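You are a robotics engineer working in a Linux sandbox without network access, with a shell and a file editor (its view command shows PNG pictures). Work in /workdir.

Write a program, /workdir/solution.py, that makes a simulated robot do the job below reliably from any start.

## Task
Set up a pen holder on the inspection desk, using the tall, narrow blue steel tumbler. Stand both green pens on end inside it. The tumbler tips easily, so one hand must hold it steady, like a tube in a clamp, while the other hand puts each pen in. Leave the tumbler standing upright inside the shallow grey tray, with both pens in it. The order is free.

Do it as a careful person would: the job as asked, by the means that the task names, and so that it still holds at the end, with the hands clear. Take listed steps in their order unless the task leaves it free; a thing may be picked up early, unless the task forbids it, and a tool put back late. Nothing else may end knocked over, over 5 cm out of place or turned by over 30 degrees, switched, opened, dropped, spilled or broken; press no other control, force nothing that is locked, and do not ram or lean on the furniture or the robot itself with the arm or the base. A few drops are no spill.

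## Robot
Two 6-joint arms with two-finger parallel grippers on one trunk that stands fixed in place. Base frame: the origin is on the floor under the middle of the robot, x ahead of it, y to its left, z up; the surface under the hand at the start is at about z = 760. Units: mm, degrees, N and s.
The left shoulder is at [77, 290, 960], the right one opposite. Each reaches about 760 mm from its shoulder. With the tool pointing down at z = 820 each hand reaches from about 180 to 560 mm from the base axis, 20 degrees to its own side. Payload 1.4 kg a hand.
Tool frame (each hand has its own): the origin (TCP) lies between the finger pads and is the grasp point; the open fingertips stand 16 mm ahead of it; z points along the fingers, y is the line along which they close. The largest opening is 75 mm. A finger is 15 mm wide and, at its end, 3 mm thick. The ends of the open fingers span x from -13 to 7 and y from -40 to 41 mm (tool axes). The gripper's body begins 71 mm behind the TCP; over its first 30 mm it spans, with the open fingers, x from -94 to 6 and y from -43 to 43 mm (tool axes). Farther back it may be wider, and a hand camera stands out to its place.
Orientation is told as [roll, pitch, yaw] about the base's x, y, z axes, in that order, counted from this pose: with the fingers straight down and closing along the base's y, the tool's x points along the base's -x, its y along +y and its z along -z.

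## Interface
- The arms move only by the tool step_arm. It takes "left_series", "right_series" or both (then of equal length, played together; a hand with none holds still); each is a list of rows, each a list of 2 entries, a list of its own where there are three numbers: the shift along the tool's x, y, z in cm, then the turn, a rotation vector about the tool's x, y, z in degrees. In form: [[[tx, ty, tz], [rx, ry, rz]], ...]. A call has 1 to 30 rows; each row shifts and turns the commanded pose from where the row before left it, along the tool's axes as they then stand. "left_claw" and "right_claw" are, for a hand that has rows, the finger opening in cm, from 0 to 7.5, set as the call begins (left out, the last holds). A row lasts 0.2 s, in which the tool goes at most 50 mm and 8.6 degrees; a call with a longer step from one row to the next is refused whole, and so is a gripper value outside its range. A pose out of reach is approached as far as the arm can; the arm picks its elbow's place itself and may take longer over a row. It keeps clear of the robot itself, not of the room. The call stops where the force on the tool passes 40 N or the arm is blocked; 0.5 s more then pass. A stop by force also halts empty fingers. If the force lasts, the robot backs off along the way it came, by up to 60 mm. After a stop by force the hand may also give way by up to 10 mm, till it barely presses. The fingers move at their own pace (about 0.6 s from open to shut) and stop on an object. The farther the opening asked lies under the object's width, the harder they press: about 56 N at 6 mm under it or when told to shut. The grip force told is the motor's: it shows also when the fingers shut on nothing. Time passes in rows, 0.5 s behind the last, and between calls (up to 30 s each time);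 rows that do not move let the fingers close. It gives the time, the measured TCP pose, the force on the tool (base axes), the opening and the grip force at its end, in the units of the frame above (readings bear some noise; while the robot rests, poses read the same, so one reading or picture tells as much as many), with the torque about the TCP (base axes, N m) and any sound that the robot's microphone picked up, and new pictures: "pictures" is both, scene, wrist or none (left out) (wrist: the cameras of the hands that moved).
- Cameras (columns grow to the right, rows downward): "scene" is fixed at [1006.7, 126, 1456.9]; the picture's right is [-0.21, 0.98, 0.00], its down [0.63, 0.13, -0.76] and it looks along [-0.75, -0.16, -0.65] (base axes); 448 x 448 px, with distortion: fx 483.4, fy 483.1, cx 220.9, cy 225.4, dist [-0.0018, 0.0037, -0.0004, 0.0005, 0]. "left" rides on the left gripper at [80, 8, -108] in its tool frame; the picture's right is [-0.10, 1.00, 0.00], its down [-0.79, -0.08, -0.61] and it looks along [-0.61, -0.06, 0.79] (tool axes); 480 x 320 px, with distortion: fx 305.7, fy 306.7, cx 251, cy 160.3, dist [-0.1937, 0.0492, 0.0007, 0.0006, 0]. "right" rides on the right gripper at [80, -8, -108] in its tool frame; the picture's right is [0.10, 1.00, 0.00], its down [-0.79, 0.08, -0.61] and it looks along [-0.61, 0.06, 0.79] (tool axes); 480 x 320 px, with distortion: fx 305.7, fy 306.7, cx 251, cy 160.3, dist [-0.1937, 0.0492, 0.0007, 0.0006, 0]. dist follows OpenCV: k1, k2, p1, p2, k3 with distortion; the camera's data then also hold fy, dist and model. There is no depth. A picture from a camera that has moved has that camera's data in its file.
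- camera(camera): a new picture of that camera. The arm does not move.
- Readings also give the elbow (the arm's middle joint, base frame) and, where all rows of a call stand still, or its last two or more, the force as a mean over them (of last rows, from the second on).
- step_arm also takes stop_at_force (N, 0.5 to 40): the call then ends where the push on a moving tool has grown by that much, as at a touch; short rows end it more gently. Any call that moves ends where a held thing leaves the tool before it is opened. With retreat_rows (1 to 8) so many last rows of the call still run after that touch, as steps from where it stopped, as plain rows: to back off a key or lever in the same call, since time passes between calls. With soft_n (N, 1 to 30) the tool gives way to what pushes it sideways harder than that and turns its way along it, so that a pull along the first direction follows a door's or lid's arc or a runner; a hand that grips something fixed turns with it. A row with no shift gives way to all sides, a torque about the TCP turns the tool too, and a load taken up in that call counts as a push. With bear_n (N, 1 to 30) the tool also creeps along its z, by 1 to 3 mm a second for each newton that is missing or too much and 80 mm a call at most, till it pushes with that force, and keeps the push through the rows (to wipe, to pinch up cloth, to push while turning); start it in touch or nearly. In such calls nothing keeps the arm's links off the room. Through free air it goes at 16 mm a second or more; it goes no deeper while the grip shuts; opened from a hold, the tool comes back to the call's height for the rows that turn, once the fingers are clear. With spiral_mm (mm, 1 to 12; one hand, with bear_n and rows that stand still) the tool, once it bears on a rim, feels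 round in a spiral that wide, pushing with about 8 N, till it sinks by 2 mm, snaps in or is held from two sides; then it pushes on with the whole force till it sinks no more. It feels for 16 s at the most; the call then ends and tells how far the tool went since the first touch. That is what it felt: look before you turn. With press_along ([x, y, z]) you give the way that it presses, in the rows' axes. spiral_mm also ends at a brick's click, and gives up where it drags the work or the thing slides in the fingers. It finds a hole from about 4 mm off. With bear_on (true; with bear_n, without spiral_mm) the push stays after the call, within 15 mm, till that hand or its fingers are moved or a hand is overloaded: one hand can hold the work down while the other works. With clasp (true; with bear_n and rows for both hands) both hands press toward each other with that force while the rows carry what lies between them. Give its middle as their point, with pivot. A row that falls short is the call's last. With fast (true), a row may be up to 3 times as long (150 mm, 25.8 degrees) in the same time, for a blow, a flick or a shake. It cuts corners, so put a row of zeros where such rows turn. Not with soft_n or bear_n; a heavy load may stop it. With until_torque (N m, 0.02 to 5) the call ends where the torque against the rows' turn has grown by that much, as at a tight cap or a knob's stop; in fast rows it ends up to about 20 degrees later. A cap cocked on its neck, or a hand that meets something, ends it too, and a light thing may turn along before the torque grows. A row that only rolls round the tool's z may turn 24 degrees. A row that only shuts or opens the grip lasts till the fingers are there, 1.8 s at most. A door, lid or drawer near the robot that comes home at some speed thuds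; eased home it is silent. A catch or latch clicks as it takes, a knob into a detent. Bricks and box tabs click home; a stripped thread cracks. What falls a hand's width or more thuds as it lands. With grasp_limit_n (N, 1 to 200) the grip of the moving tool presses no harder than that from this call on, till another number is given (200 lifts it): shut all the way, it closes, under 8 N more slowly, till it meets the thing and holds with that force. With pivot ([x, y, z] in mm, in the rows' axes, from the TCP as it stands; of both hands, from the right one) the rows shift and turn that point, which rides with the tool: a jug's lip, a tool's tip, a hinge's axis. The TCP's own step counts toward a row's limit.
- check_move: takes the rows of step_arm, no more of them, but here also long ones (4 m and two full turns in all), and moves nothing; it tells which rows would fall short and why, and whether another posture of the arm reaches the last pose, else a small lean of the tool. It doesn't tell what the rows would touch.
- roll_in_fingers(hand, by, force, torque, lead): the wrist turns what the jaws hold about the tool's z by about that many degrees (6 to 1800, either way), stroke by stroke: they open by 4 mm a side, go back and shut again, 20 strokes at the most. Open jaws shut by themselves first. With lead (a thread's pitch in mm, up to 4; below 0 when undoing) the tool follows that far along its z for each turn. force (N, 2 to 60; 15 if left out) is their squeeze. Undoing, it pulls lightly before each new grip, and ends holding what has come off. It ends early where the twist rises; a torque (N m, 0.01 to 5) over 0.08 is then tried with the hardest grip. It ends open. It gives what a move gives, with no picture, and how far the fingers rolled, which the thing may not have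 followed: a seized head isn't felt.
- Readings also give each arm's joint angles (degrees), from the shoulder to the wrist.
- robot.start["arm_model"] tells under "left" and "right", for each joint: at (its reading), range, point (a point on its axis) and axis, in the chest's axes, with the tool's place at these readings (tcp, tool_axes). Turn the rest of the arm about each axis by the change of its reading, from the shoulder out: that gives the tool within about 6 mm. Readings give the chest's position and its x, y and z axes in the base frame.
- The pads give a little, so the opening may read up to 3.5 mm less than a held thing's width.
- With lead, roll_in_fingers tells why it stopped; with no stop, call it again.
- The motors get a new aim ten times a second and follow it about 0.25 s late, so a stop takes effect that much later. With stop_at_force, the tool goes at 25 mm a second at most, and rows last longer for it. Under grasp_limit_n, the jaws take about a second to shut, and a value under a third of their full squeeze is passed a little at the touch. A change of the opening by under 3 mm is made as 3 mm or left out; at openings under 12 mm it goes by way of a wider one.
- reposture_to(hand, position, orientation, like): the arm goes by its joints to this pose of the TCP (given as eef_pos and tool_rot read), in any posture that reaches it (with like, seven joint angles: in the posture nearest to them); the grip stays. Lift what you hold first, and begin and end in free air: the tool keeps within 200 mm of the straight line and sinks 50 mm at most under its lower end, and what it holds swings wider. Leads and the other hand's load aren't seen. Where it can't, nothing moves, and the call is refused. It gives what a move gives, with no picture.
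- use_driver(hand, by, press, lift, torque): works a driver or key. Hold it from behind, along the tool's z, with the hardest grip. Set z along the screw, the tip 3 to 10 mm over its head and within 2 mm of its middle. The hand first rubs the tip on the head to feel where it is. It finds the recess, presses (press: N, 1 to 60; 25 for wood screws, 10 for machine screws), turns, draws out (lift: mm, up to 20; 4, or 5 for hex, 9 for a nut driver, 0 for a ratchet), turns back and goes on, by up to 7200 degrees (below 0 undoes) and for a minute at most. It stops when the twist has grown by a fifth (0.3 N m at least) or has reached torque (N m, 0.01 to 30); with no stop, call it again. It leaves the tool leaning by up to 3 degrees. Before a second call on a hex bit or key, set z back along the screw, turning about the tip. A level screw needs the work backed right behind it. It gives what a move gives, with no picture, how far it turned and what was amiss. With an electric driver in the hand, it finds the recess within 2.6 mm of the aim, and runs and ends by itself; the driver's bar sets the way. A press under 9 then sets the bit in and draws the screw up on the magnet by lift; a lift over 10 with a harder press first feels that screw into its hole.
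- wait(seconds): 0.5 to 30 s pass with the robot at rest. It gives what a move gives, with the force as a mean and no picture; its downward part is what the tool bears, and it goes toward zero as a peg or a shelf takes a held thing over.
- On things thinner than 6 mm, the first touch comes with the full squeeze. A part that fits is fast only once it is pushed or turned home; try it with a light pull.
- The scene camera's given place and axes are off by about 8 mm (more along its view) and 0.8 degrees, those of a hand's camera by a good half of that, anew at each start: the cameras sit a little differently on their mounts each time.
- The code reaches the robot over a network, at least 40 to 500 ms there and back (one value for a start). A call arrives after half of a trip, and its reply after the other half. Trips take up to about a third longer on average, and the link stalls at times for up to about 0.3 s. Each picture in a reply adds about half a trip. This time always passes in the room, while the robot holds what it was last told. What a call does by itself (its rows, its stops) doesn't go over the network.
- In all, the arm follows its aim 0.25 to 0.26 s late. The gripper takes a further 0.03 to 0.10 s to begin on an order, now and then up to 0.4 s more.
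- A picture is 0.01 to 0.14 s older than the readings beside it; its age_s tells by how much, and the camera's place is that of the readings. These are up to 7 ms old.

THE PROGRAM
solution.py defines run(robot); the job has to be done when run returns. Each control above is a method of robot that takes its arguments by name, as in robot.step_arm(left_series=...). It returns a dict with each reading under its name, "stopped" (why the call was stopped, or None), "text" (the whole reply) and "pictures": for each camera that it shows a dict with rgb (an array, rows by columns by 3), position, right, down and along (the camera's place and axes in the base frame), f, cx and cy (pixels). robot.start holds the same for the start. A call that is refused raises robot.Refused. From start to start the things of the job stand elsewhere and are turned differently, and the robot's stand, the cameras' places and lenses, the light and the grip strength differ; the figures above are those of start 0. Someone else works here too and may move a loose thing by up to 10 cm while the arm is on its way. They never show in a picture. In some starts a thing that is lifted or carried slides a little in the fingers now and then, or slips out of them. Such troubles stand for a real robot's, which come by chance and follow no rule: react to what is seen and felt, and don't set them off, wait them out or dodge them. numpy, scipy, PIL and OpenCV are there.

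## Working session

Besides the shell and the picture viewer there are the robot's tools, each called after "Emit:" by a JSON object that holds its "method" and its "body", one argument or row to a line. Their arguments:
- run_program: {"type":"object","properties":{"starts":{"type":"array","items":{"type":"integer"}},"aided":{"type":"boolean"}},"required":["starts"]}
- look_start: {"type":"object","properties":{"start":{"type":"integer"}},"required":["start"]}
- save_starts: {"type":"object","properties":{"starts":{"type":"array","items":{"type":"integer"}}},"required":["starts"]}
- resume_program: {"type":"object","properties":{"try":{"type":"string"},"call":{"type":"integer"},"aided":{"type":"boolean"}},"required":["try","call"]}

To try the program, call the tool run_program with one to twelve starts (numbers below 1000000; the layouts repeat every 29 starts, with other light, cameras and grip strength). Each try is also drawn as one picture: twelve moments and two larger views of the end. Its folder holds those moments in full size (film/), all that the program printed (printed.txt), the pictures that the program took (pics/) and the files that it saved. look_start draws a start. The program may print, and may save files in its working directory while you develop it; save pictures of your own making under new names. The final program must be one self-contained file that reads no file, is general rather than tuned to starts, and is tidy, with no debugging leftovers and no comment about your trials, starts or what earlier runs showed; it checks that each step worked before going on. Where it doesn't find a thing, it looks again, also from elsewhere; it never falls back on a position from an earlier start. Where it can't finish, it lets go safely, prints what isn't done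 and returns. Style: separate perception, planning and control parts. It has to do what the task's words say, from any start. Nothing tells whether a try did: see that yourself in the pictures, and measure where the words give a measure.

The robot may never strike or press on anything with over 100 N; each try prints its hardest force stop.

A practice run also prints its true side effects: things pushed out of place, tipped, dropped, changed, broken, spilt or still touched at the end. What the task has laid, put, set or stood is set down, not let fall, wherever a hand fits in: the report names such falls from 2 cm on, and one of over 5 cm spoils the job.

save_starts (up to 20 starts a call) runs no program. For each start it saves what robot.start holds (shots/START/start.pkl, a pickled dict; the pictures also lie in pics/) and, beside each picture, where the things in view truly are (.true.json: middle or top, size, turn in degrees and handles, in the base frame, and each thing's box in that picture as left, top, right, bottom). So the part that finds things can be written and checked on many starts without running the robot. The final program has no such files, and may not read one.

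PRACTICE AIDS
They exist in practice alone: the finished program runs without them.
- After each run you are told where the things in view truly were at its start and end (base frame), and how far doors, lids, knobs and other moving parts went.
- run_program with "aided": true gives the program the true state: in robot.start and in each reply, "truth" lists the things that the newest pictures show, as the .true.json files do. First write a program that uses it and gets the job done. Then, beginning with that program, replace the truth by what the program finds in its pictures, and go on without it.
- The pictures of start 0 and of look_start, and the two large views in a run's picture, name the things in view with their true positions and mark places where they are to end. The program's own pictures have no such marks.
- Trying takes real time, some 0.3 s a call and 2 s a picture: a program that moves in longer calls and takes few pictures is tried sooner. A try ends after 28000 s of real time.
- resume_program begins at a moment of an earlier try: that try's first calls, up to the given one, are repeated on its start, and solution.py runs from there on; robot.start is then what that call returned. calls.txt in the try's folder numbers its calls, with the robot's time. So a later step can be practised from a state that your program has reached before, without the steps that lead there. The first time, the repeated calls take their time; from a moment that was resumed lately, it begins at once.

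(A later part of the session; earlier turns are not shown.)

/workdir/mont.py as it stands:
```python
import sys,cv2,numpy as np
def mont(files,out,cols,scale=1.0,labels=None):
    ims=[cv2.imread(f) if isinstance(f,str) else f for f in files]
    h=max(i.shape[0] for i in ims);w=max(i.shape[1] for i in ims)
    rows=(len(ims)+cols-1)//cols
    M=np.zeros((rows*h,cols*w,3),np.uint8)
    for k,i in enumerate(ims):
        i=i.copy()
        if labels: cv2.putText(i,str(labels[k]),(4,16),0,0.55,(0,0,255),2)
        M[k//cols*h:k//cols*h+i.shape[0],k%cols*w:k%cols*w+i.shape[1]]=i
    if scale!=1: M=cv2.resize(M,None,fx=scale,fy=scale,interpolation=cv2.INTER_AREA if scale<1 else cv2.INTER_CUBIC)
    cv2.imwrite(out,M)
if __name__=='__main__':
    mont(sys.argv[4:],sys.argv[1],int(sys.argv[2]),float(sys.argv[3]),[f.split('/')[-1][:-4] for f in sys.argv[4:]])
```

View /workdir/pics/m1.png

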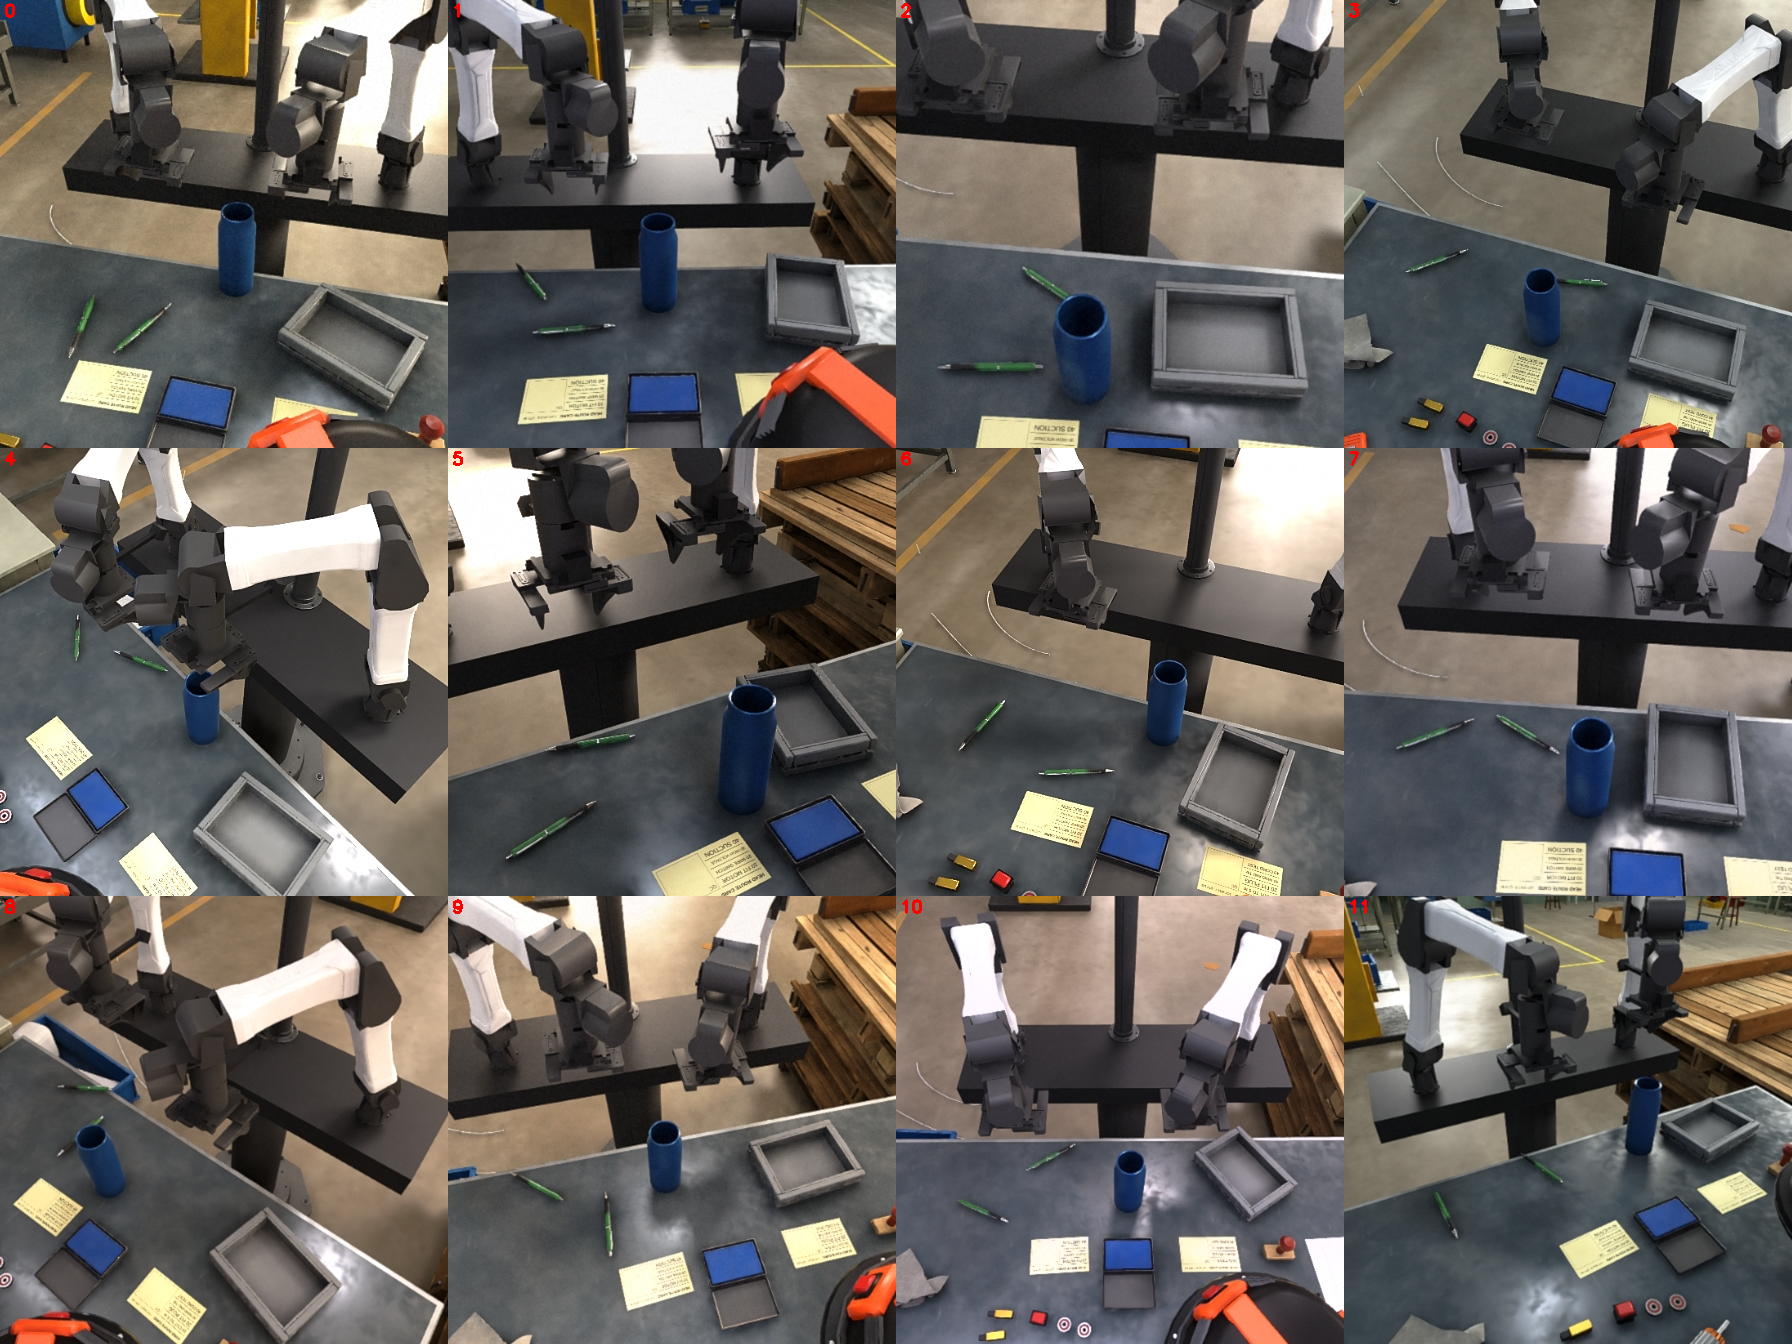

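View /workdir/pics/m2.png

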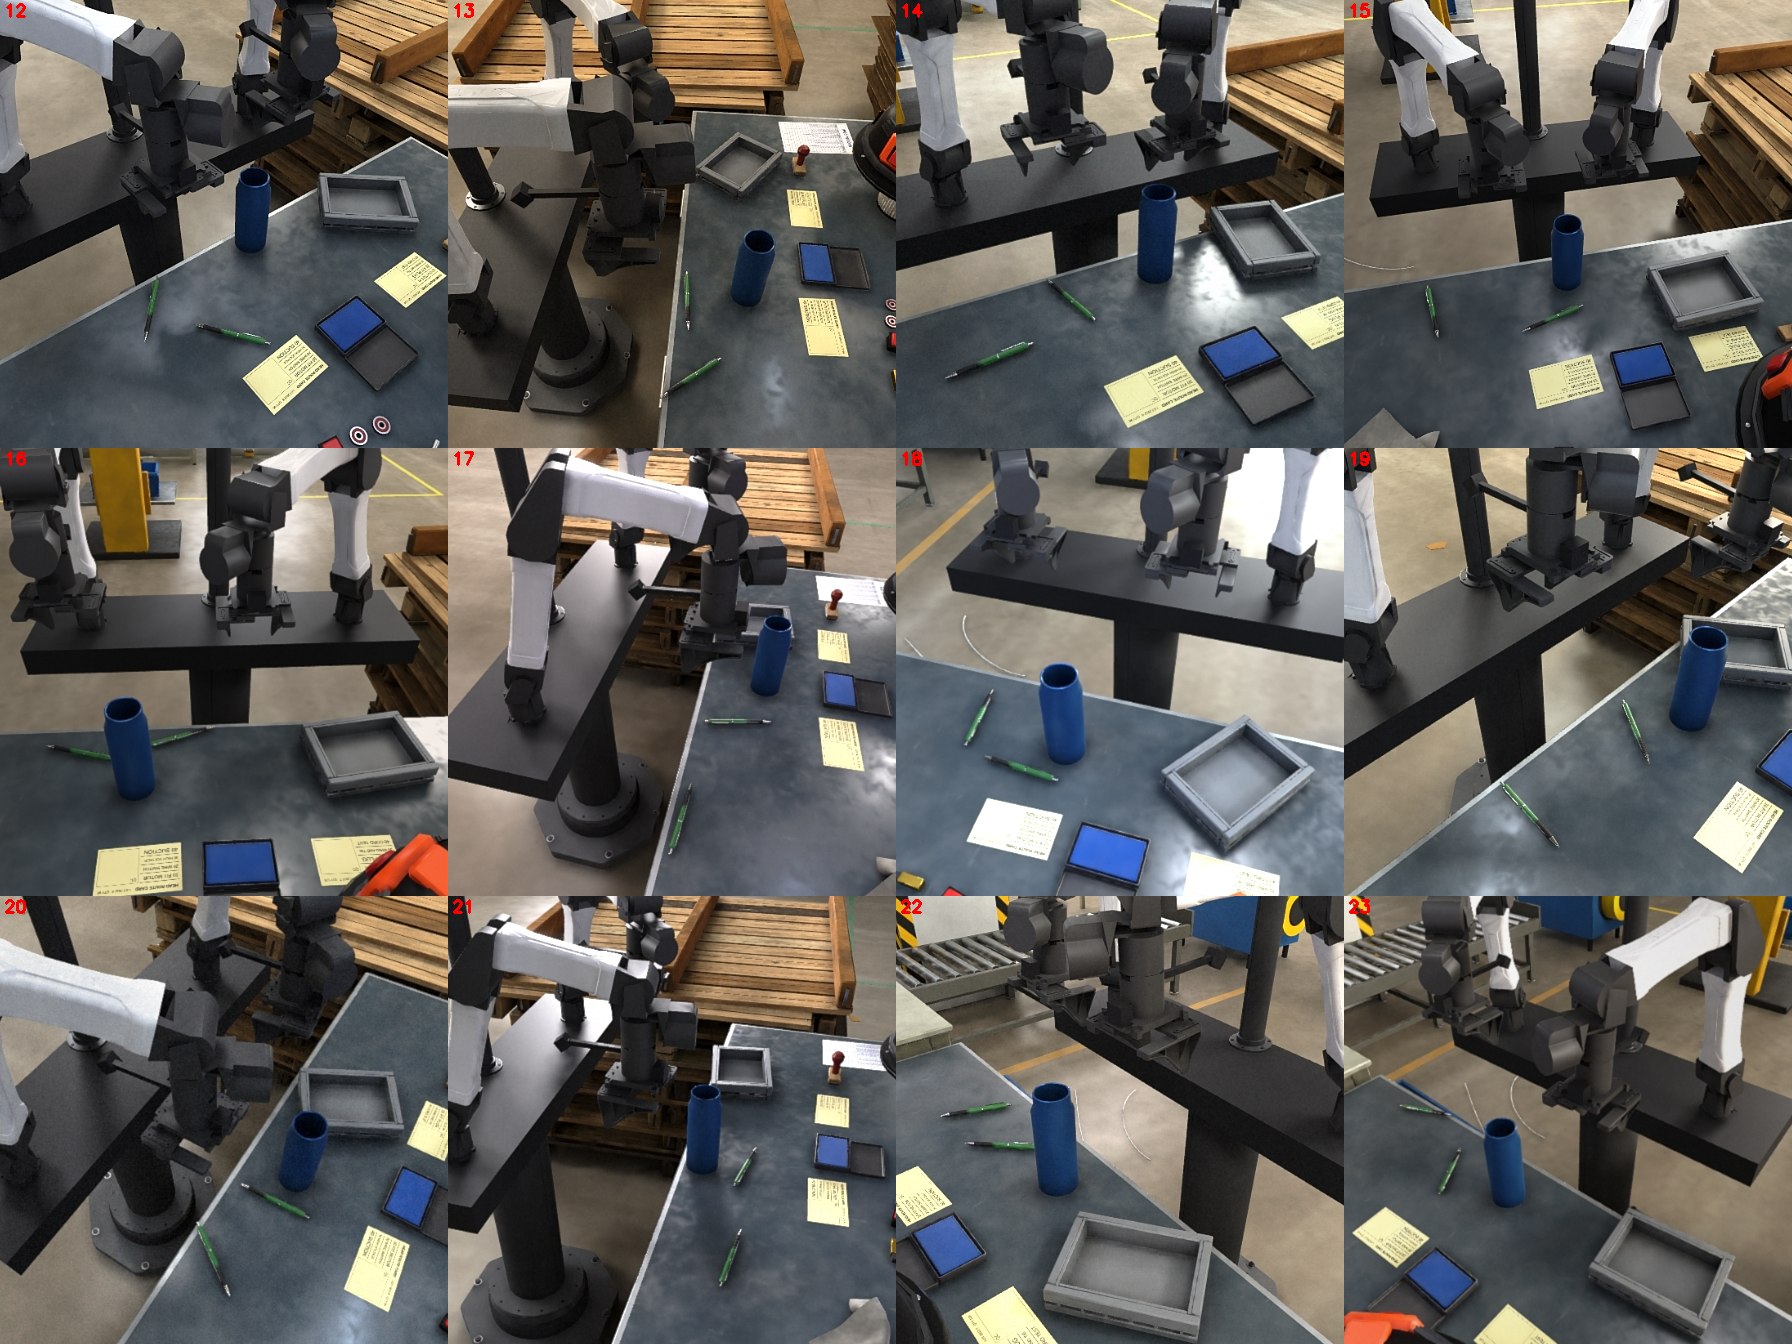

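```bash
cd /workdir; python3 -c "
from mont import *
mont([f'shots/{s}/pics/000_{c}.png' for s in [1,2,4,7,10,14] for c in ['right','left']],'pics/m1.png',4,1,[f'{s}{c}' for s in [1,2,4,7,10,14] for c in ['right','left']])
import json
L=[]
for s in [2,5,18,22,16,19]:
    t=[x for x in json.load(open(f'shots/{s}/pics/000_scene.true.json'))['things'] if x['name']=='steel tumbler'][0]
    b=t['box'];cx=(b[0]+b[2])//2;cy=(b[1]+b[3])//2
    im=cv2.imread(f'shots/{s}/pics/000_scene.png')
    L.append(cv2.resize(im[cy-75:cy+75,cx-45:cx+45],None,fx=3.4,fy=3.4,interpolation=cv2.INTER_CUBIC))
mont(L,'pics/m2.png',6)
"
```

```text
(no output)
```

View /workdir/pics/m1.png

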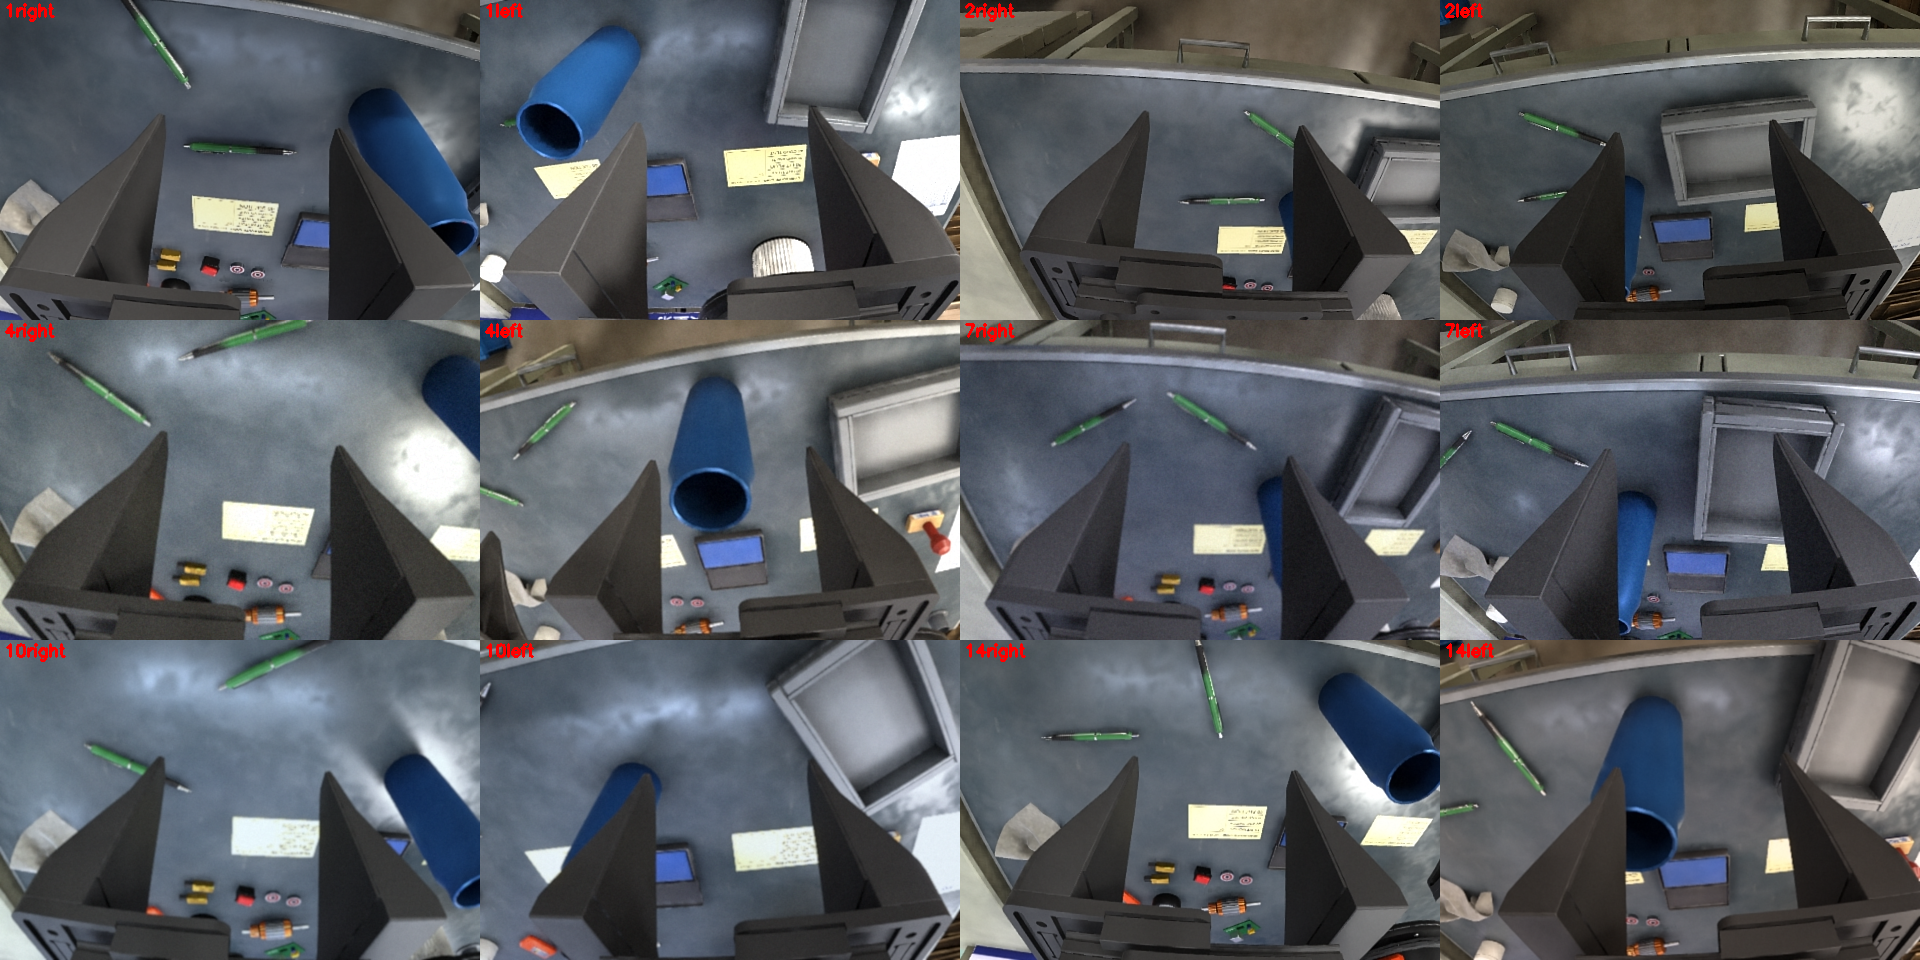

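View /workdir/pics/m2.png

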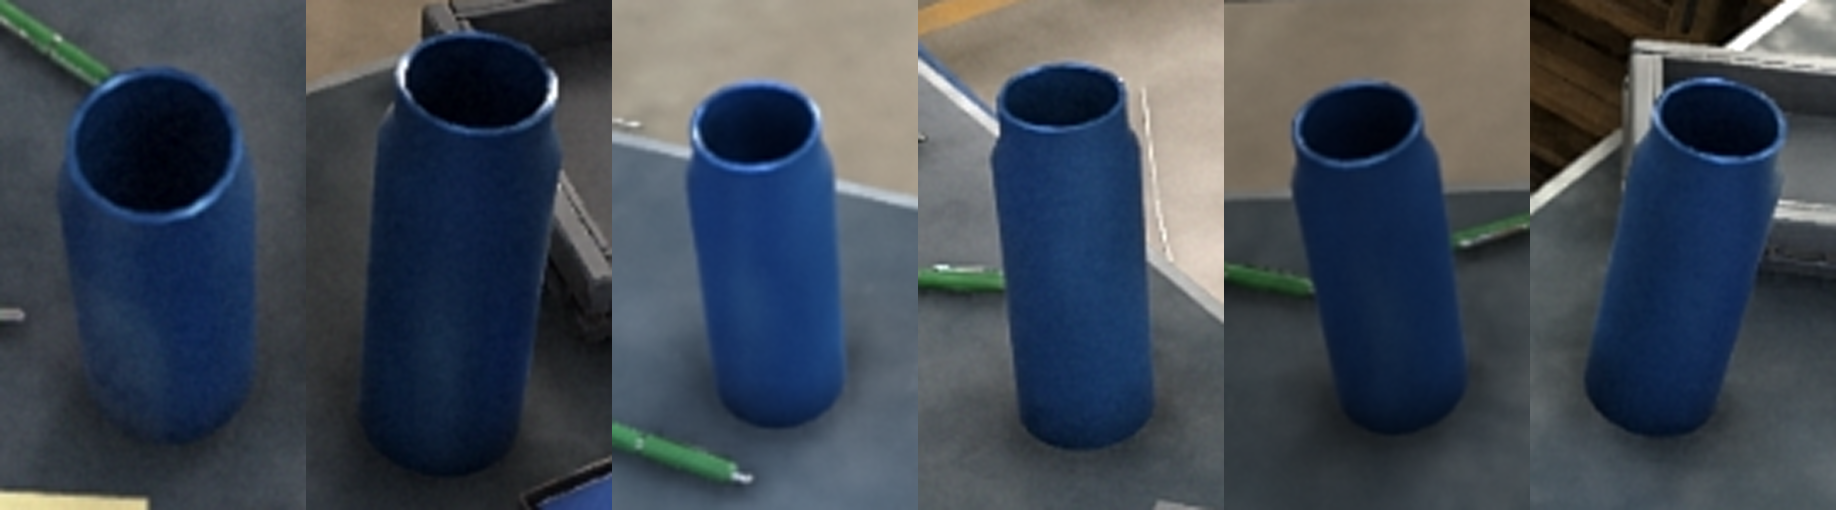

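```bash
mkdir -p /workdir/dev && cd /workdir/dev && cat > kin0.py <<'E'
import numpy as np, pickle
from scipy.spatial.transform import Rotation as Rot
R0=np.diag([-1.,1.,-1.])
def rpy2R(r): return Rot.from_euler('xyz',r,degrees=True).as_matrix()@R0
def R2rpy(R): return Rot.from_matrix(R@R0).as_euler('xyz',degrees=True)
def rv(v): return Rot.from_rotvec(np.radians(v)).as_matrix()
def vr(R): return np.degrees(Rot.from_matrix(R).as_rotvec())
IDX=[0,1,3,4,5,6]
class Arm:
    def __init__(s,start,side):
        m=start['arm_model'][side]; c=np.array(start['chest position'])
        s.at=np.array(m['at'])[IDX]; s.lim=np.array(m['range'])[IDX]
        s.pt=np.array(m['point'])[IDX]+c; s.ax=np.array(m['axis'])[IDX]; s.ax/=np.linalg.norm(s.ax,axis=1)[:,None]
        s.p0=np.array(m['tcp'])+c; s.R0=Rot.from_matrix(np.array(m['tool_axes']).T).as_matrix()
    def chain(s,q):
        R=np.eye(3);t=np.zeros(3);P=[];A=[]
        for i in range(6):
            P.append(R@s.pt[i]+t);A.append(R@s.ax[i])
            Q=rv(s.ax[i]*(q[i]-s.at[i]))
            t=t+R@(s.pt[i]-Q@s.pt[i]);R=R@Q
        return R@s.p0+t,R@s.R0,np.array(P),np.array(A)
    def fk(s,q): return s.chain(q)[:2]
    def ik(s,p,R,q,n=60):
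        q=np.array(q,float)
        for k in range(n):
            pp,RR,P,A=s.chain(q)
            e=np.r_[p-pp,200*np.radians(vr(R@RR.T))]
            if np.linalg.norm(e)<0.05: break
            J=np.r_[np.cross(A,pp-P).T,200*A.T]
            d=np.degrees(np.linalg.solve(J.T@J+25*np.eye(6),J.T@e))
            d*=min(1,20/np.abs(d).max())
            q=np.clip(q+d,s.lim[:,0],s.lim[:,1])
        return q,np.linalg.norm(e)
def toolR(az,down,roll=0):
    """fingers point toward azimuth az, 'down' degrees under the horizon; camera below"""
    return rv([0,0,az])@rv([0,-(90-down),0])@R0@rv([0,0,roll])
E
python3 -c "
from kin0 import *
np.set_printoptions(precision=2,suppress=True,linewidth=200)
for st in [0,1,6]:
  d=pickle.load(open(f'../shots/{st}/start.pkl','rb'))
  for side in ['left','right']:
    a=Arm(d,side)
    p,R,P,A=a.chain([0,0,90,0,90,0]); print(side,p,R.T.ravel()); 
    if st==0: print(np.c_[P,A])
d=pickle.load(open(f'../shots/0/start.pkl','rb'))
a=Arm(d,'left')
for p in [(345,8,885),(563,13,885),(557,-137,885),(339,259,895),(370,371,895),(522,353,895),(420,60,885)]:
  print(p)
  for az in [30,0,-30,-60,-90,-120]:
    q,e=a.ik(np.array(p,float),toolR(az,8),[0,40,70,-50,90,0]); print('   ',az,q,round(e,1))
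"

```

```text
left [ 565.17  299.91 1240.27] [ 0.  0. -1. -0.  1.  0.  1.  0.  0.]
[[  59.9   299.9   919.3     0.      0.     -1.  ]
 [  79.9   299.92  960.2    -0.      1.      0.  ]
 [  79.92  299.83 1224.16   -0.      1.     -0.  ]
 [ 324.88  299.85 1284.21   -0.      1.     -0.  ]
 [ 398.86  299.91 1323.7     0.      0.      1.  ]
 [ 434.18  299.89 1284.24   -1.     -0.     -0.  ]]
right [ 565.24 -300.04 1240.18] [-0. -0. -1. -0.  1. -0.  1.  0. -0.]
[[  59.9  -300.1   919.3     0.      0.      1.  ]
 [  79.92 -300.1   960.2    -0.      1.      0.  ]
 [  79.97 -300.06 1224.19   -0.      1.      0.  ]
 [ 324.94 -300.08 1284.13   -0.      1.      0.  ]
 [ 398.93 -300.09 1323.58   -0.     -0.     -1.  ]
 [ 434.17 -300.04 1284.15    1.      0.     -0.  ]]
left [ 565.31  299.96 1239.85] [ 0.  0. -1. -0.  1.  0.  1.  0.  0.]
right [ 565.33 -300.1  1239.93] [ 0.  0. -1. -0.  1.  0.  1.  0.  0.]
left [ 565.45  300.06 1239.87] [-0. -0. -1. -0.  1. -0.  1.  0. -0.]
right [ 565.34 -299.97 1239.95] [ 0. -0. -1. -0.  1. -0.  1.  0.  0.]
(345, 8, 885)
    30 [ 68.25  52.23  79.18  88.   168.71 118.  ] 42.8
    0 [ 66.57  24.89 141.18 -56.6  155.31  17.82] 0.0
    -30 [ 55.2   21.57 156.38 -79.12 114.93   3.75] 0.0
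    -60 [ 36.91  21.48 156.75 -79.54  67.14  -3.39] 0.0
    -90 [ 25.06  24.74 142.15 -58.51  26.22 -16.59] 0.0
    -120 [  23.03   50.07   82.26   88.     10.59 -118.  ] 45.8
(563, 13, 885)
    30 [ 45.03  54.38  79.61 -15.44 163.07  27.5 ] 0.0
    0 [ 39.79  44.13 106.72 -50.49 129.32   6.62] 0.0
    -30 [ 29.58  40.62 115.1  -57.72  89.58  -0.05] 0.0
    -60 [ 19.44  44.27 106.37 -50.16  49.91  -6.79] 0.0
    -90 [ 14.31  54.72  78.62 -13.72  16.35 -28.61] 0.0
    -120 [  14.69   88.43    2.     88.     11.96 -118.  ] 96.4
(557, -137, 885)
    30 [ 55.07  81.51  22.    33.67 170.3   47.18] 41.6
    0 [ 52.23  62.83  67.43 -27.34 141.51  10.19] 0.0
    -30 [ 44.83  54.    87.12 -42.85 104.67   2.12] 0.0
    -60 [ 35.64  55.19  84.5  -40.92  65.89  -3.6 ] 0.0
    -90 [ 29.25  67.15  57.68 -18.77  30.22 -13.96] 0.0
    -120 [ 27.74  77.93  28.22  43.73   6.9  -60.78] 68.8
(339, 259, 895)
    30 [ 40.29   0.75 171.12 -59.24 158.78  21.25] 0.0
    0 [ 18.74 -10.1  175.   -78.53 108.54   2.71] 101.0
    -30 [-15.16  -0.76 175.   -79.67  45.4   -7.96] 52.9
    -60 [-25.76   2.11 152.96  -2.79   9.04 -61.99] 0.0
    -90 [ -22.83   40.23  106.82   88.     21.77 -118.  ] 108.8
    -120 [-16.98 111.59  16.12 -88.     2.   118.  ] 385.3
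(370, 371, 895)
    30 [  2.71   7.46 175.   -83.86 122.35   5.11] 7.1
    0 [-25.14   7.18 175.   -85.57  65.11  -3.73] 17.9
    -30 [-41.04   8.35 161.37 -56.32  20.52 -22.06] 0.0
    -60 [ -41.91   37.31  106.68   88.     14.09 -118.  ] 88.1
    -90 [-36.3  111.75  14.73 -88.     2.   118.  ] 345.4
    -120 [-30.74 118.     2.   -88.     2.   118.  ] 397.6
(522, 353, 895)
    30 [  4.61  26.   140.09 -66.4  124.22   5.49] 0.0
    0 [ -9.92  24.28 144.56 -70.72  80.17  -1.39] 0.0
    -30 [-22.18  28.39 133.53 -59.01  38.53 -10.16] 0.0
    -60 [-26.45  38.85  97.66  19.73   8.75 -65.99] 0.0
    -90 [-23.83 109.52  16.97 -88.     2.   118.  ] 252.9
    -120 [-20.59 105.28  21.16 -88.     2.   118.  ] 294.0
(420, 60, 885)
    30 [ 55.09  32.62 112.81   3.24 170.62  58.33] 0.0
    0 [ 49.97  26.2  143.1  -66.98 139.3    9.41] 0.0
    -30 [ 35.79  23.44 152.71 -78.11  95.73   0.81] 0.0
    -60 [ 20.06  25.18 146.74 -71.53  50.52  -6.64] 0.0
    -90 [ 12.73  29.67 125.86 -32.98  14.99 -31.65] 0.0
    -120 [  12.68   81.93   14.82   88.     12.98 -118.  ] 150.3
```

```bash
cd /workdir/dev && cat > exp_base.py <<'E'
class Bot:
    def __init__(s,robot):
        s.r=robot; s.last=robot.start; s.log=[('start',None,robot.start)]
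        s.arm={h:Arm(robot.start,h) for h in('left','right')} if 'arm_model' in robot.start else None
        s.cmd={h:s.pose(h) for h in('left','right')}
    def pose(s,h): return np.array(s.last[h+'_eef_pos']),rpy2R(s.last[h+'_tool_rot'])
    def q(s,h): return np.array(s.last[h+'_joint angles'])[IDX]
    def rows(s,h,poses):
        p,R=s.cmd[h];out=[]
        for p2,R2 in poses:
            out.append([list(R.T@(p2-p)/10),list(vr(R.T@R2))]);p,R=p2,R2
        return out
    def line(s,h,p2,R2,mm=30,deg=7):
        p,R=s.cmd[h];p2=np.array(p2,float);v=vr(R.T@R2)
        n=int(max(1,np.ceil(np.linalg.norm(p2-p)/mm),np.ceil(np.linalg.norm(v)/deg)))
        return [(p+(p2-p)*k/n,R@rv(v*k/n)) for k in range(1,n+1)]
    def go(s,h,p2,R2,tag='',mm=30,deg=7,still=1,**kw):
        L=s.line(h,p2,R2,mm,deg);L+=[L[-1]]*still
        while L:
            part,L=L[:30],L[30:]
            k=dict(kw)
            if L: k.pop('pictures',None)
            s.last=s.r.step_arm(**{h+'_series':s.rows(h,part)},**k)
            s.cmd[h]=part[-1]
        s.log.append((tag,dict(s.cmd),s.last))
        p,R=s.pose(h);qc,e=s.arm[h].ik(*s.cmd[h],s.q(h));pf,Rf=s.arm[h].fk(s.q(h))
        print(tag,h,'t',s.last['t'],'dp',(p-s.cmd[h][0]).round(1),'dR',vr(R@s.cmd[h][1].T).round(1),'dq',(s.q(h)-qc).round(1),'fk',(pf-p).round(1),'F',s.last[h+'_wrist_force'],'w',s.last[h+'_grip_width'],s.last['stopped'])
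        return s.last
    def cam(s,c,tag=''):
        r=s.r.camera(camera=c);s.log.append((tag,dict(s.cmd),r));return r
    def save(s,name='log.pkl'): pickle.dump(s.log,open(name,'wb'))
E
cat > exp1.py <<'E'
def run(robot):
    import os
    print(os.getcwd(),os.listdir('.'))
    b=Bot(robot)
    try:
        for i in range(3): b.go('right',*b.cmd['right'],tag='zero')
        print(b.last['text'])
        b.go('right',[330,-200,1020],toolR(0,90),'a',pictures='both')
        print(b.last['text']); print(b.last.keys())
        for i in range(2): b.go('right',*b.cmd['right'],tag='zero')
        for i in range(4):
            p,R=b.cmd['right'];b.go('right',p+[0,2,0],R,'y2')
        for i in range(4):
            p,R=b.cmd['right'];b.go('right',p+[0,0,2],R,'z2')
        for i in range(4):
            p,R=b.cmd['right'];b.go('right',p+[0,0,-2],R,'z-2')
        b.go('left',[330,200,1060],toolR(0,90),'l',pictures='wrist')
        b.go('left',[450,100,1060],toolR(-60,10),'l',pictures='both')
        b.go('right',[430,-100,1080],toolR(60,10),'r',pictures='both')
        b.cam('left')
        b.go('right',[470,0,1060],toolR(60,10),'r',pictures='both',right_claw=1.0)
        b.cam('left')
        b.go('right',[470,0,1060],toolR(20,10),'r',pictures='both',right_claw=1.0)
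        b.cam('left')
        b.go('right',[470,0,1080],toolR(10,30),'r',pictures='both',right_claw=1.0)
        b.cam('left')
        b.go('right',[470,0,1060],toolR(10,90),'r',pictures='both',right_claw=1.0)
        r=b.cam('left');print(r['text'],r.keys())
    finally: b.save()
E
cat kin0.py exp_base.py exp1.py > ../solution.py
```

```text
(no output)
```

Emit:
{"method": "run_program", "body": {
  "starts": [0],
  "aided": true
}}

```text
start 0: the program ran to its end; ended at 33 s after 30 calls; force stops 0; side effects: none; picture: runs/003_start0/film.png
truly, at the start (base frame, mm): steel tumbler middle [345.0, 8.0, 850.0], turned 156.0 degrees; pen middle [507.0, -242.0, 765.0], turned 7.0 degrees; flask top [345.0, 8.0, 768.0], turned 156.0 degrees; pen middle [488.0, -130.0, 765.0], turned 154.0 degrees; sample tray top [451.0, 229.0, 768.0], turned 63.0 degrees; sample tray middle [451.0, 229.0, 780.0], turned 63.0 degrees; head route card middle [610.0, -150.0, 760.0], turned -87.0 degrees; cord route card middle [610.0, 180.0, 760.0], turned -90.0 degrees; ink pad middle [650.0, 0.0, 768.0], turned -90.0 degrees; QC PASS stamp middle [610.0, 330.0, 799.0], turned -90.0 degrees; qc desk right drawer middle [544.0, -248.0, 604.0], slid to 0.0 (shut 0.0, open 427.0)
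truly, at the end (base frame, mm): steel tumbler middle [345.0, 8.0, 850.0], turned 156.0 degrees; pen middle [507.0, -242.0, 765.0], turned 7.0 degrees; flask top [345.0, 8.0, 768.0], turned 156.0 degrees; pen middle [488.0, -130.0, 765.0], turned 154.0 degrees; sample tray top [451.0, 229.0, 768.0], turned 63.0 degrees; sample tray middle [451.0, 229.0, 780.0], turned 63.0 degrees; ink pad middle [650.0, 0.0, 768.0], turned -90.0 degrees; cord route card middle [610.0, 180.0, 760.0], turned -90.0 degrees; head route card middle [610.0, -150.0, 760.0], turned -87.0 degrees; QC PASS stamp middle [610.0, 330.0, 799.0], turned -90.0 degrees; ball bearing middle [760.0, -90.0, 764.0], turned -120.0 degrees; ball bearing middle [750.0, -130.0, 764.0], turned -111.0 degrees; rocker switch middle [740.0, -180.0, 774.0], turned -102.0 degrees
truly, parts that move: qc desk right drawer slides from 0 (shut) to 427 (open) mm: 0 at the start, 0 to 0 on the way, 0 at the end
one
y2 right t 9.1 dp [ 0.5 -1.4  1.1] dR [-0.  -0.3 -0. ] dq [-0.3 -0.2 -0.1  0.1  0.1 -0.3] fk [ 0.1 -0.3  0.4] F [-2.4, -0.6, -0.5] w 75.0 None
y2 right t 10.0 dp [ 0.  -1.8  0.9] dR [-0.1 -0.2 -0. ] dq [-0.2 -0.3  0.   0.   0.1 -0.3] fk [-0.1  0.3  0.2] F [-2.4, -2.5, -1.8] w 75.0 None
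z2 right t 11.0 dp [ 0.7 -1.7  0.6] dR [ 0.  -0.5  0.1] dq [-0.2 -0.4  0.2 -0.3  0.1 -0.3] fk [-0.3  0.3  0.1] F [-2.9, -2.1, -3.5] w 75.0 None
z2 right t 11.9 dp [ 1.8 -1.1  0. ] dR [ 0.1 -0.8  0. ] dq [-0.3 -0.4  0.3 -0.8  0.1 -0.3] fk [ 0.4 -0.2  0.5] F [-4.1, -1.6, -2.2] w 75.0 None
z2 right t 12.9 dp [ 3.2 -0.8 -0.5] dR [ 0.3 -1.1  0. ] dq [-0.3 -0.4  0.5 -1.1  0.1 -0.3] fk [-0.  -0.2  0. ] F [-3.4, -2.1, -3.2] w 75.0 None
z2 right t 13.8 dp [ 3.3 -0.7 -2.3] dR [ 0.3 -1.2  0.1] dq [-0.2 -0.5  1.1 -1.4  0.1 -0.3] fk [-0.3  0.2 -0.2] F [-3.1, -1.6, -2.3] w 75.0 None
z-2 right t 14.8 dp [ 3.4 -0.6 -0.3] dR [ 0.3 -1.2  0.1] dq [-0.2 -0.4  0.4 -1.1  0.1 -0.3] fk [-0.1  0.2  0.2] F [-3.6, -1.7, -3.5] w 75.0 None
z-2 right t 15.7 dp [ 3.6 -0.5  1.6] dR [ 0.3 -1.3  0.1] dq [-0.2 -0.3 -0.1 -0.8  0.1 -0.3] fk [-0.2  0.1 -0.1] F [0.1, 0.1, 1.5] w 75.0 None
z-2 right t 16.7 dp [ 1.6 -1.2  1.2] dR [ 0.1 -0.7  0.1] dq [-0.2 -0.3 -0.1 -0.4  0.1 -0.3] fk [0.3 0.3 0. ] F [1.5, -0.4, 1.4] w 75.0 None
z-2 right t 17.6 dp [ 1.5 -1.3  2.5] dR [ 0.1 -0.6  0.1] dq [-0.2 -0.2 -0.5  0.   0.1 -0.3] fk [ 0.1  0.3 -0.1] F [0.9, -0.2, 1.1] w 75.0 None
l left t 18.8 dp [ -8.3 -25.4 -37.6] dR [0.1 0.8 0.2] dq [ 4.6 -1.9 12.1 -0.4 -0.2  4.8] fk [-0.2 -0.2  0.1] F [-0.7, -1.2, -1.6] w 75.0 None
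l left t 22.4 dp [ -6.5 -26.3 -26.6] dR [-0.3 -0.5  0.3] dq [ 5.   2.1  5.4 -9.3  5.   2. ] fk [-0.4 -0.3 -0.4] F [-0.1, 0.3, 1.7] w 75.0 None
r right t 26.0 dp [-0.6  0.7  3.6] dR [-0.1 -0.3 -0.1] dq [ 0.2 -0.4 -0.5  0.6  0.2 -0.1] fk [-0.  -0.1  0.5] F [0.4, -0.2, 1.5] w 75.0 None
r right t 27.7 dp [-3.3 -2.4 -2.4] dR [-0.3  0.2 -0. ] dq [ 0.  -0.8  1.   0.3  0.1 -0.2] fk [-0.4  0.1  0.6] F [-3.2, -2.6, 0.2] w 9.6 None
r right t 29.8 dp [-0.7 -3.2  1.7] dR [-0.1 -0.4 -0.2] dq [-0.2 -0.7  0.6 -0.3 -0.1 -0.3] fk [ 0.1 -0.1  0.1] F [-2.3, -3.7, -0.9] w 9.6 None
r right t 31.4 dp [ 0.1 -1.8  2.4] dR [ 0.2 -0.2  0.2] dq [-0.2 -0.5  0.2 -0.2 -0.4 -0.3] fk [-0.3  0.5  0.2] F [-2.9, -4.0, -3.8] w 9.6 None
r right t 33.1 dp [-1.5  1.  17.9] dR [  7.1 -36.3   0.1] dq [ 5.8 -4.  -2.9  1.2 16.9  0.3] fk [-0.2  0.3  0.1] F [-5.2, -3.5, -1.6] w 9.6 None
taken dict_keys(['stopped', 'text', 'taken', 'truth', 'pictures'])
```

```bash
cd /workdir/runs/003_start0; ls . pics film; cat printed.txt; cat calls.txt | cut -c1-200
```

```text
.:
calls.txt
film
film.png
log.pkl
pics
printed.txt
solution.py

film:
00_0s.png
01_4s.png
02_10s.png
03_16s.png
04_22s.png
05_26s.png
06_26s.png
07_28s.png
08_30s.png
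09_31s.png
10_33s.png
11_33s.png

pics:
000_left.json
000_left.png
000_right.json
000_right.png
000_scene.json
000_scene.png
004_right.json
004_right.png
004_scene.json
004_scene.png
021_left.json
021_left.png
022_left.json
022_left.png
022_scene.json
022_scene.png
023_right.json
023_right.png
023_scene.json
023_scene.png
024_left.json
024_left.png
025_right.json
025_right.png
025_scene.json
025_scene.png
026_left.json
026_left.png
027_right.json
027_right.png
027_scene.json
027_scene.png
028_left.json
028_left.png
029_right.json
029_right.png
029_scene.json
029_scene.png
030_left.json
030_left.png
031_right.json
031_right.png
031_scene.json
031_scene.png
032_left.json
032_left.png
/workdir/runs/003_start0 ['.link', 'solution.py', 'printed.txt', 'pics']
zero right t 0.9 dp [ 0.2 -0.1  0.1] dR [0. 0. 0.] dq [-0.   0.  -0.1  0.   0.1 -0. ] fk [ 0.2 -0.1  0.1] F [0.4, 0.0, 0.2] w 75.0 None
zero right t 1.9 dp [ 0.2 -0.1  0.1] dR [0. 0. 0.] dq [-0.   0.  -0.1  0.   0.1 -0. ] fk [ 0.2 -0.1  0.1] F [-0.1, 0.8, 0.2] w 75.0 None
zero right t 2.8 dp [ 0.2 -0.1  0.1] dR [0. 0. 0.] dq [-0.   0.  -0.1  0.   0.1 -0. ] fk [ 0.2 -0.1  0.1] F [0.0, 0.2, -0.1] w 75.0 None
t: 2.8
left_eef_pos: [308.8, 124.9, 970.2]
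left_tool_rot: [-0.4, 0.1, 0.0]
left_wrist_force: [1.3, -0.6, -0.2]
left_mean force: [0.1, 0.21, -0.2]
left_torque: [0.0, 0.03, -0.02]
left_grip_width: 75.0
left_finger_force: 0.0
left_joint angles: [30.7, 15.1, 0.0, 89.7, 75.1, 89.6, 30.7]
left_elbow: [136.0, 254.9, 1214.9]
right_eef_pos: [310.1, -133.0, 973.4]
right_tool_rot: [0.6, -1.1, 0.0]
right_wrist_force: [0.0, 0.2, -0.1]
right_mean force: [0.07, -0.52, -0.11]
right_torque: [0.04, 0.01, 0.02]
right_grip_width: 75.0
right_finger_force: 0.1
right_joint angles: [29.6, 13.3, 0.0, 91.0, 74.4, 90.1, 29.6]
right_elbow: [130.0, -260.1, 1217.1]
right joints allow a turn about the tool's z of: [90.0, -150.0]
chest position: [-0.1, -0.1, 960.2]
chest axes: [[1.0, 0.0, 0.0], [0.0, 1.0, 0.0], [0.0, 0.0, 1.0]]
a right t 4.2 dp [ 0.5 -0.5 -0.6] dR [-0.1 -0.2 -0.1] dq [-0.1 -0.2  0.3 -0.2  0.1  0. ] fk [-0.6 -0.2  0.1] F [-3.7, -1.4, -2.5] w 75.0 None
t: 4.2
left_eef_pos: [308.7, 124.9, 970.2]
left_tool_rot: [-0.4, 0.1, 0.0]
left_wrist_force: [0.3, 0.5, -0.1]
left_torque: [0.0, 0.01, -0.05]
left_grip_width: 75.0
left_finger_force: 0.1
left_joint angles: [30.7, 15.1, 0.0, 89.7, 75.1, 89.6, 30.7]
left_elbow: [136.0, 254.9, 1214.9]
right_eef_pos: [330.5, -200.5, 1019.4]
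right_tool_rot: [-0.1, -0.2, -0.1]
right_wrist_force: [-3.7, -1.4, -2.5]
right_torque: [-0.01, -0.04, -0.03]
right_grip_width: 75.0
right_finger_force: 0.1
right_joint angles: [17.6, 13.2, 0.0, 80.8, 85.9, 90.1, 17.7]
right_elbow: [136.9, -276.1, 1217.0]
right joints allow a turn about the tool's z of: [100.0, -140.0]
chest position: [-0.1, -0.1, 960.2]
chest axes: [[1.0, 0.0, 0.0], [0.0, 1.0, 0.0], [0.0, 0.0, 1.0]]
dict_keys(['stopped', 'text', 't', 'left_eef_pos', 'left_tool_rot', 'left_wrist_force', 'left_torque', 'left_grip_width', 'left_finger_force', 'left_joint angles', 'left_elbow', 'right_eef_pos', 'right_tool_rot', 'right_wrist_force', 'right_torque', 'right_grip_width', 'right_finger_force', 'right_joint angles', 'right_elbow', "right joints allow a turn about the tool's z of", 'chest position', 'chest axes', 'truth', 'pictures'])
zero right t 5.3 dp [ 0.5 -0.5 -0.5] dR [-0.1 -0.2 -0.1] dq [-0.1 -0.2  0.3 -0.2  0.1  0. ] fk [-0.6 -0.2  0. ] F [-3.5, 0.4, -2.8] w 75.0 None
zero right t 6.2 dp [ 0.5 -0.5 -0.5] dR [-0.1 -0.2 -0.1] dq [-0.1 -0.2  0.2 -0.2  0.1  0. ] fk [-0.2 -0.1  0.4] F [-4.0, -0.5, -2.5] w 75.0 None
y2 right t 7.2 dp [ 0.3 -1.5  0.8] dR [-0.1 -0.3 -0. ] dq [-0.2 -0.2  0.1 -0.1  0.1 -0.2] fk [-0.1  0.  -0.2] F [-4.3, -1.8, -3.1] w 75.0 None
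y2 right t 8.1 dp [-0.1 -1.9  1. ] dR [-0.1 -0.2 -0. ] dq [-0.2 -0.4  0.2 -0.   0.1 -0.2] fk [-0.3  0.1  0.1] F [-3.3, -2.0, -1.3] w 75.0 None
y2 right t 9.1 dp [ 0.5 -1.4  1.1] dR [-0.  -0.3 -0. ] dq [-0.3 -0.2 -0.1  0.1  0.1 -0.3] fk [ 0.1 -0.3  0.4] F [-2.4, -0.6, -0.5] w 75.0 None
y2 right t 10.0 dp [ 0.  -1.8  0.9] dR [-0.1 -0.2 -0. ] dq [-0.2 -0.3  0.   0.   0.1 -0.3] fk [-0.1  0.3  0.2] F [-2.4, -2.5, -1.8] w 75.0 None
z2 right t 11.0 dp [ 0.7 -1.7  0.6] dR [ 0.  -0.5  0.1] dq [-0.2 -0.4  0.2 -0.3  0.1 -0.3] fk [-0.3  0.3  0.1] F [-2.9, -2.1, -3.5] w 75.0 None
z2 right t 11.9 dp [ 1.8 -1.1  0. ] dR [ 0.1 -0.8  0. ] dq [-0.3 -0.4  0.3 -0.8  0.1 -0.3] fk [ 0.4 -0.2  0.5] F [-4.1, -1.6, -2.2] w 75.0 None
z2 right t 12.9 dp [ 3.2 -0.8 -0.5] dR [ 0.3 -1.1  0. ] dq [-0.3 -0.4  0.5 -1.1  0.1 -0.3] fk [-0.  -0.2  0. ] F [-3.4, -2.1, -3.2] w 75.0 None
z2 right t 13.8 dp [ 3.3 -0.7 -2.3] dR [ 0.3 -1.2  0.1] dq [-0.2 -0.5  1.1 -1.4  0.1 -0.3] fk [-0.3  0.2 -0.2] F [-3.1, -1.6, -2.3] w 75.0 None
z-2 right t 14.8 dp [ 3.4 -0.6 -0.3] dR [ 0.3 -1.2  0.1] dq [-0.2 -0.4  0.4 -1.1  0.1 -0.3] fk [-0.1  0.2  0.2] F [-3.6, -1.7, -3.5] w 75.0 None
z-2 right t 15.7 dp [ 3.6 -0.5  1.6] dR [ 0.3 -1.3  0.1] dq [-0.2 -0.3 -0.1 -0.8  0.1 -0.3] fk [-0.2  0.1 -0.1] F [0.1, 0.1, 1.5] w 75.0 None
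z-2 right t 16.7 dp [ 1.6 -1.2  1.2] dR [ 0.1 -0.7  0.1] dq [-0.2 -0.3 -0.1 -0.4  0.1 -0.3] fk [0.3 0.3 0. ] F [1.5, -0.4, 1.4] w 75.0 None
z-2 right t 17.6 dp [ 1.5 -1.3  2.5] dR [ 0.1 -0.6  0.1] dq [-0.2 -0.2 -0.5  0.   0.1 -0.3] fk [ 0.1  0.3 -0.1] F [0.9, -0.2, 1.1] w 75.0 None
l left t 18.8 dp [ -8.3 -25.4 -37.6] dR [0.1 0.8 0.2] dq [ 4.6 -1.9 12.1 -0.4 -0.2  4.8] fk [-0.2 -0.2  0.1] F [-0.7, -1.2, -1.6] w 75.0 None
l left t 22.4 dp [ -6.5 -26.3 -26.6] dR [-0.3 -0.5  0.3] dq [ 5.   2.1  5.4 -9.3  5.   2. ] fk [-0.4 -0.3 -0.4] F [-0.1, 0.3, 1.7] w 75.0 None
r right t 26.0 dp [-0.6  0.7  3.6] dR [-0.1 -0.3 -0.1] dq [ 0.2 -0.4 -0.5  0.6  0.2 -0.1] fk [-0.  -0.1  0.5] F [0.4, -0.2, 1.5] w 75.0 None
r right t 27.7 dp [-3.3 -2.4 -2.4] dR [-0.3  0.2 -0. ] dq [ 0.  -0.8  1.   0.3  0.1 -0.2] fk [-0.4  0.1  0.6] F [-3.2, -2.6, 0.2] w 9.6 None
r right t 29.8 dp [-0.7 -3.2  1.7] dR [-0.1 -0.4 -0.2] dq [-0.2 -0.7  0.6 -0.3 -0.1 -0.3] fk [ 0.1 -0.1  0.1] F [-2.3, -3.7, -0.9] w 9.6 None
r right t 31.4 dp [ 0.1 -1.8  2.4] dR [ 0.2 -0.2  0.2] dq [-0.2 -0.5  0.2 -0.2 -0.4 -0.3] fk [-0.3  0.5  0.2] F [-2.9, -4.0, -3.8] w 9.6 None
r right t 33.1 dp [-1.5  1.  17.9] dR [  7.1 -36.3   0.1] dq [ 5.8 -4.  -2.9  1.2 16.9  0.3] fk [-0.2  0.3  0.1] F [-5.2, -3.5, -1.6] w 9.6 None
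taken dict_keys(['stopped', 'text', 'taken', 'truth', 'pictures'])
1 0.9 s step_arm
2 1.9 s step_arm
3 2.8 s step_arm
4 4.2 s step_arm
5 5.3 s step_arm
6 6.2 s step_arm
7 7.2 s step_arm
8 8.1 s step_arm
9 9.1 s step_arm
10 10.0 s step_arm
11 11.0 s step_arm
12 11.9 s step_arm
13 12.9 s step_arm
14 13.8 s step_arm
15 14.8 s step_arm
16 15.7 s step_arm
17 16.7 s step_arm
18 17.6 s step_arm
19 18.8 s step_arm
20 22.4 s step_arm
21 26.0 s step_arm
22 26.1 s camera
23 27.7 s step_arm
24 27.8 s camera
25 29.8 s step_arm
26 29.9 s camera
27 31.4 s step_arm
28 31.6 s camera
29 33.1 s step_arm
30 33.2 s camera
```

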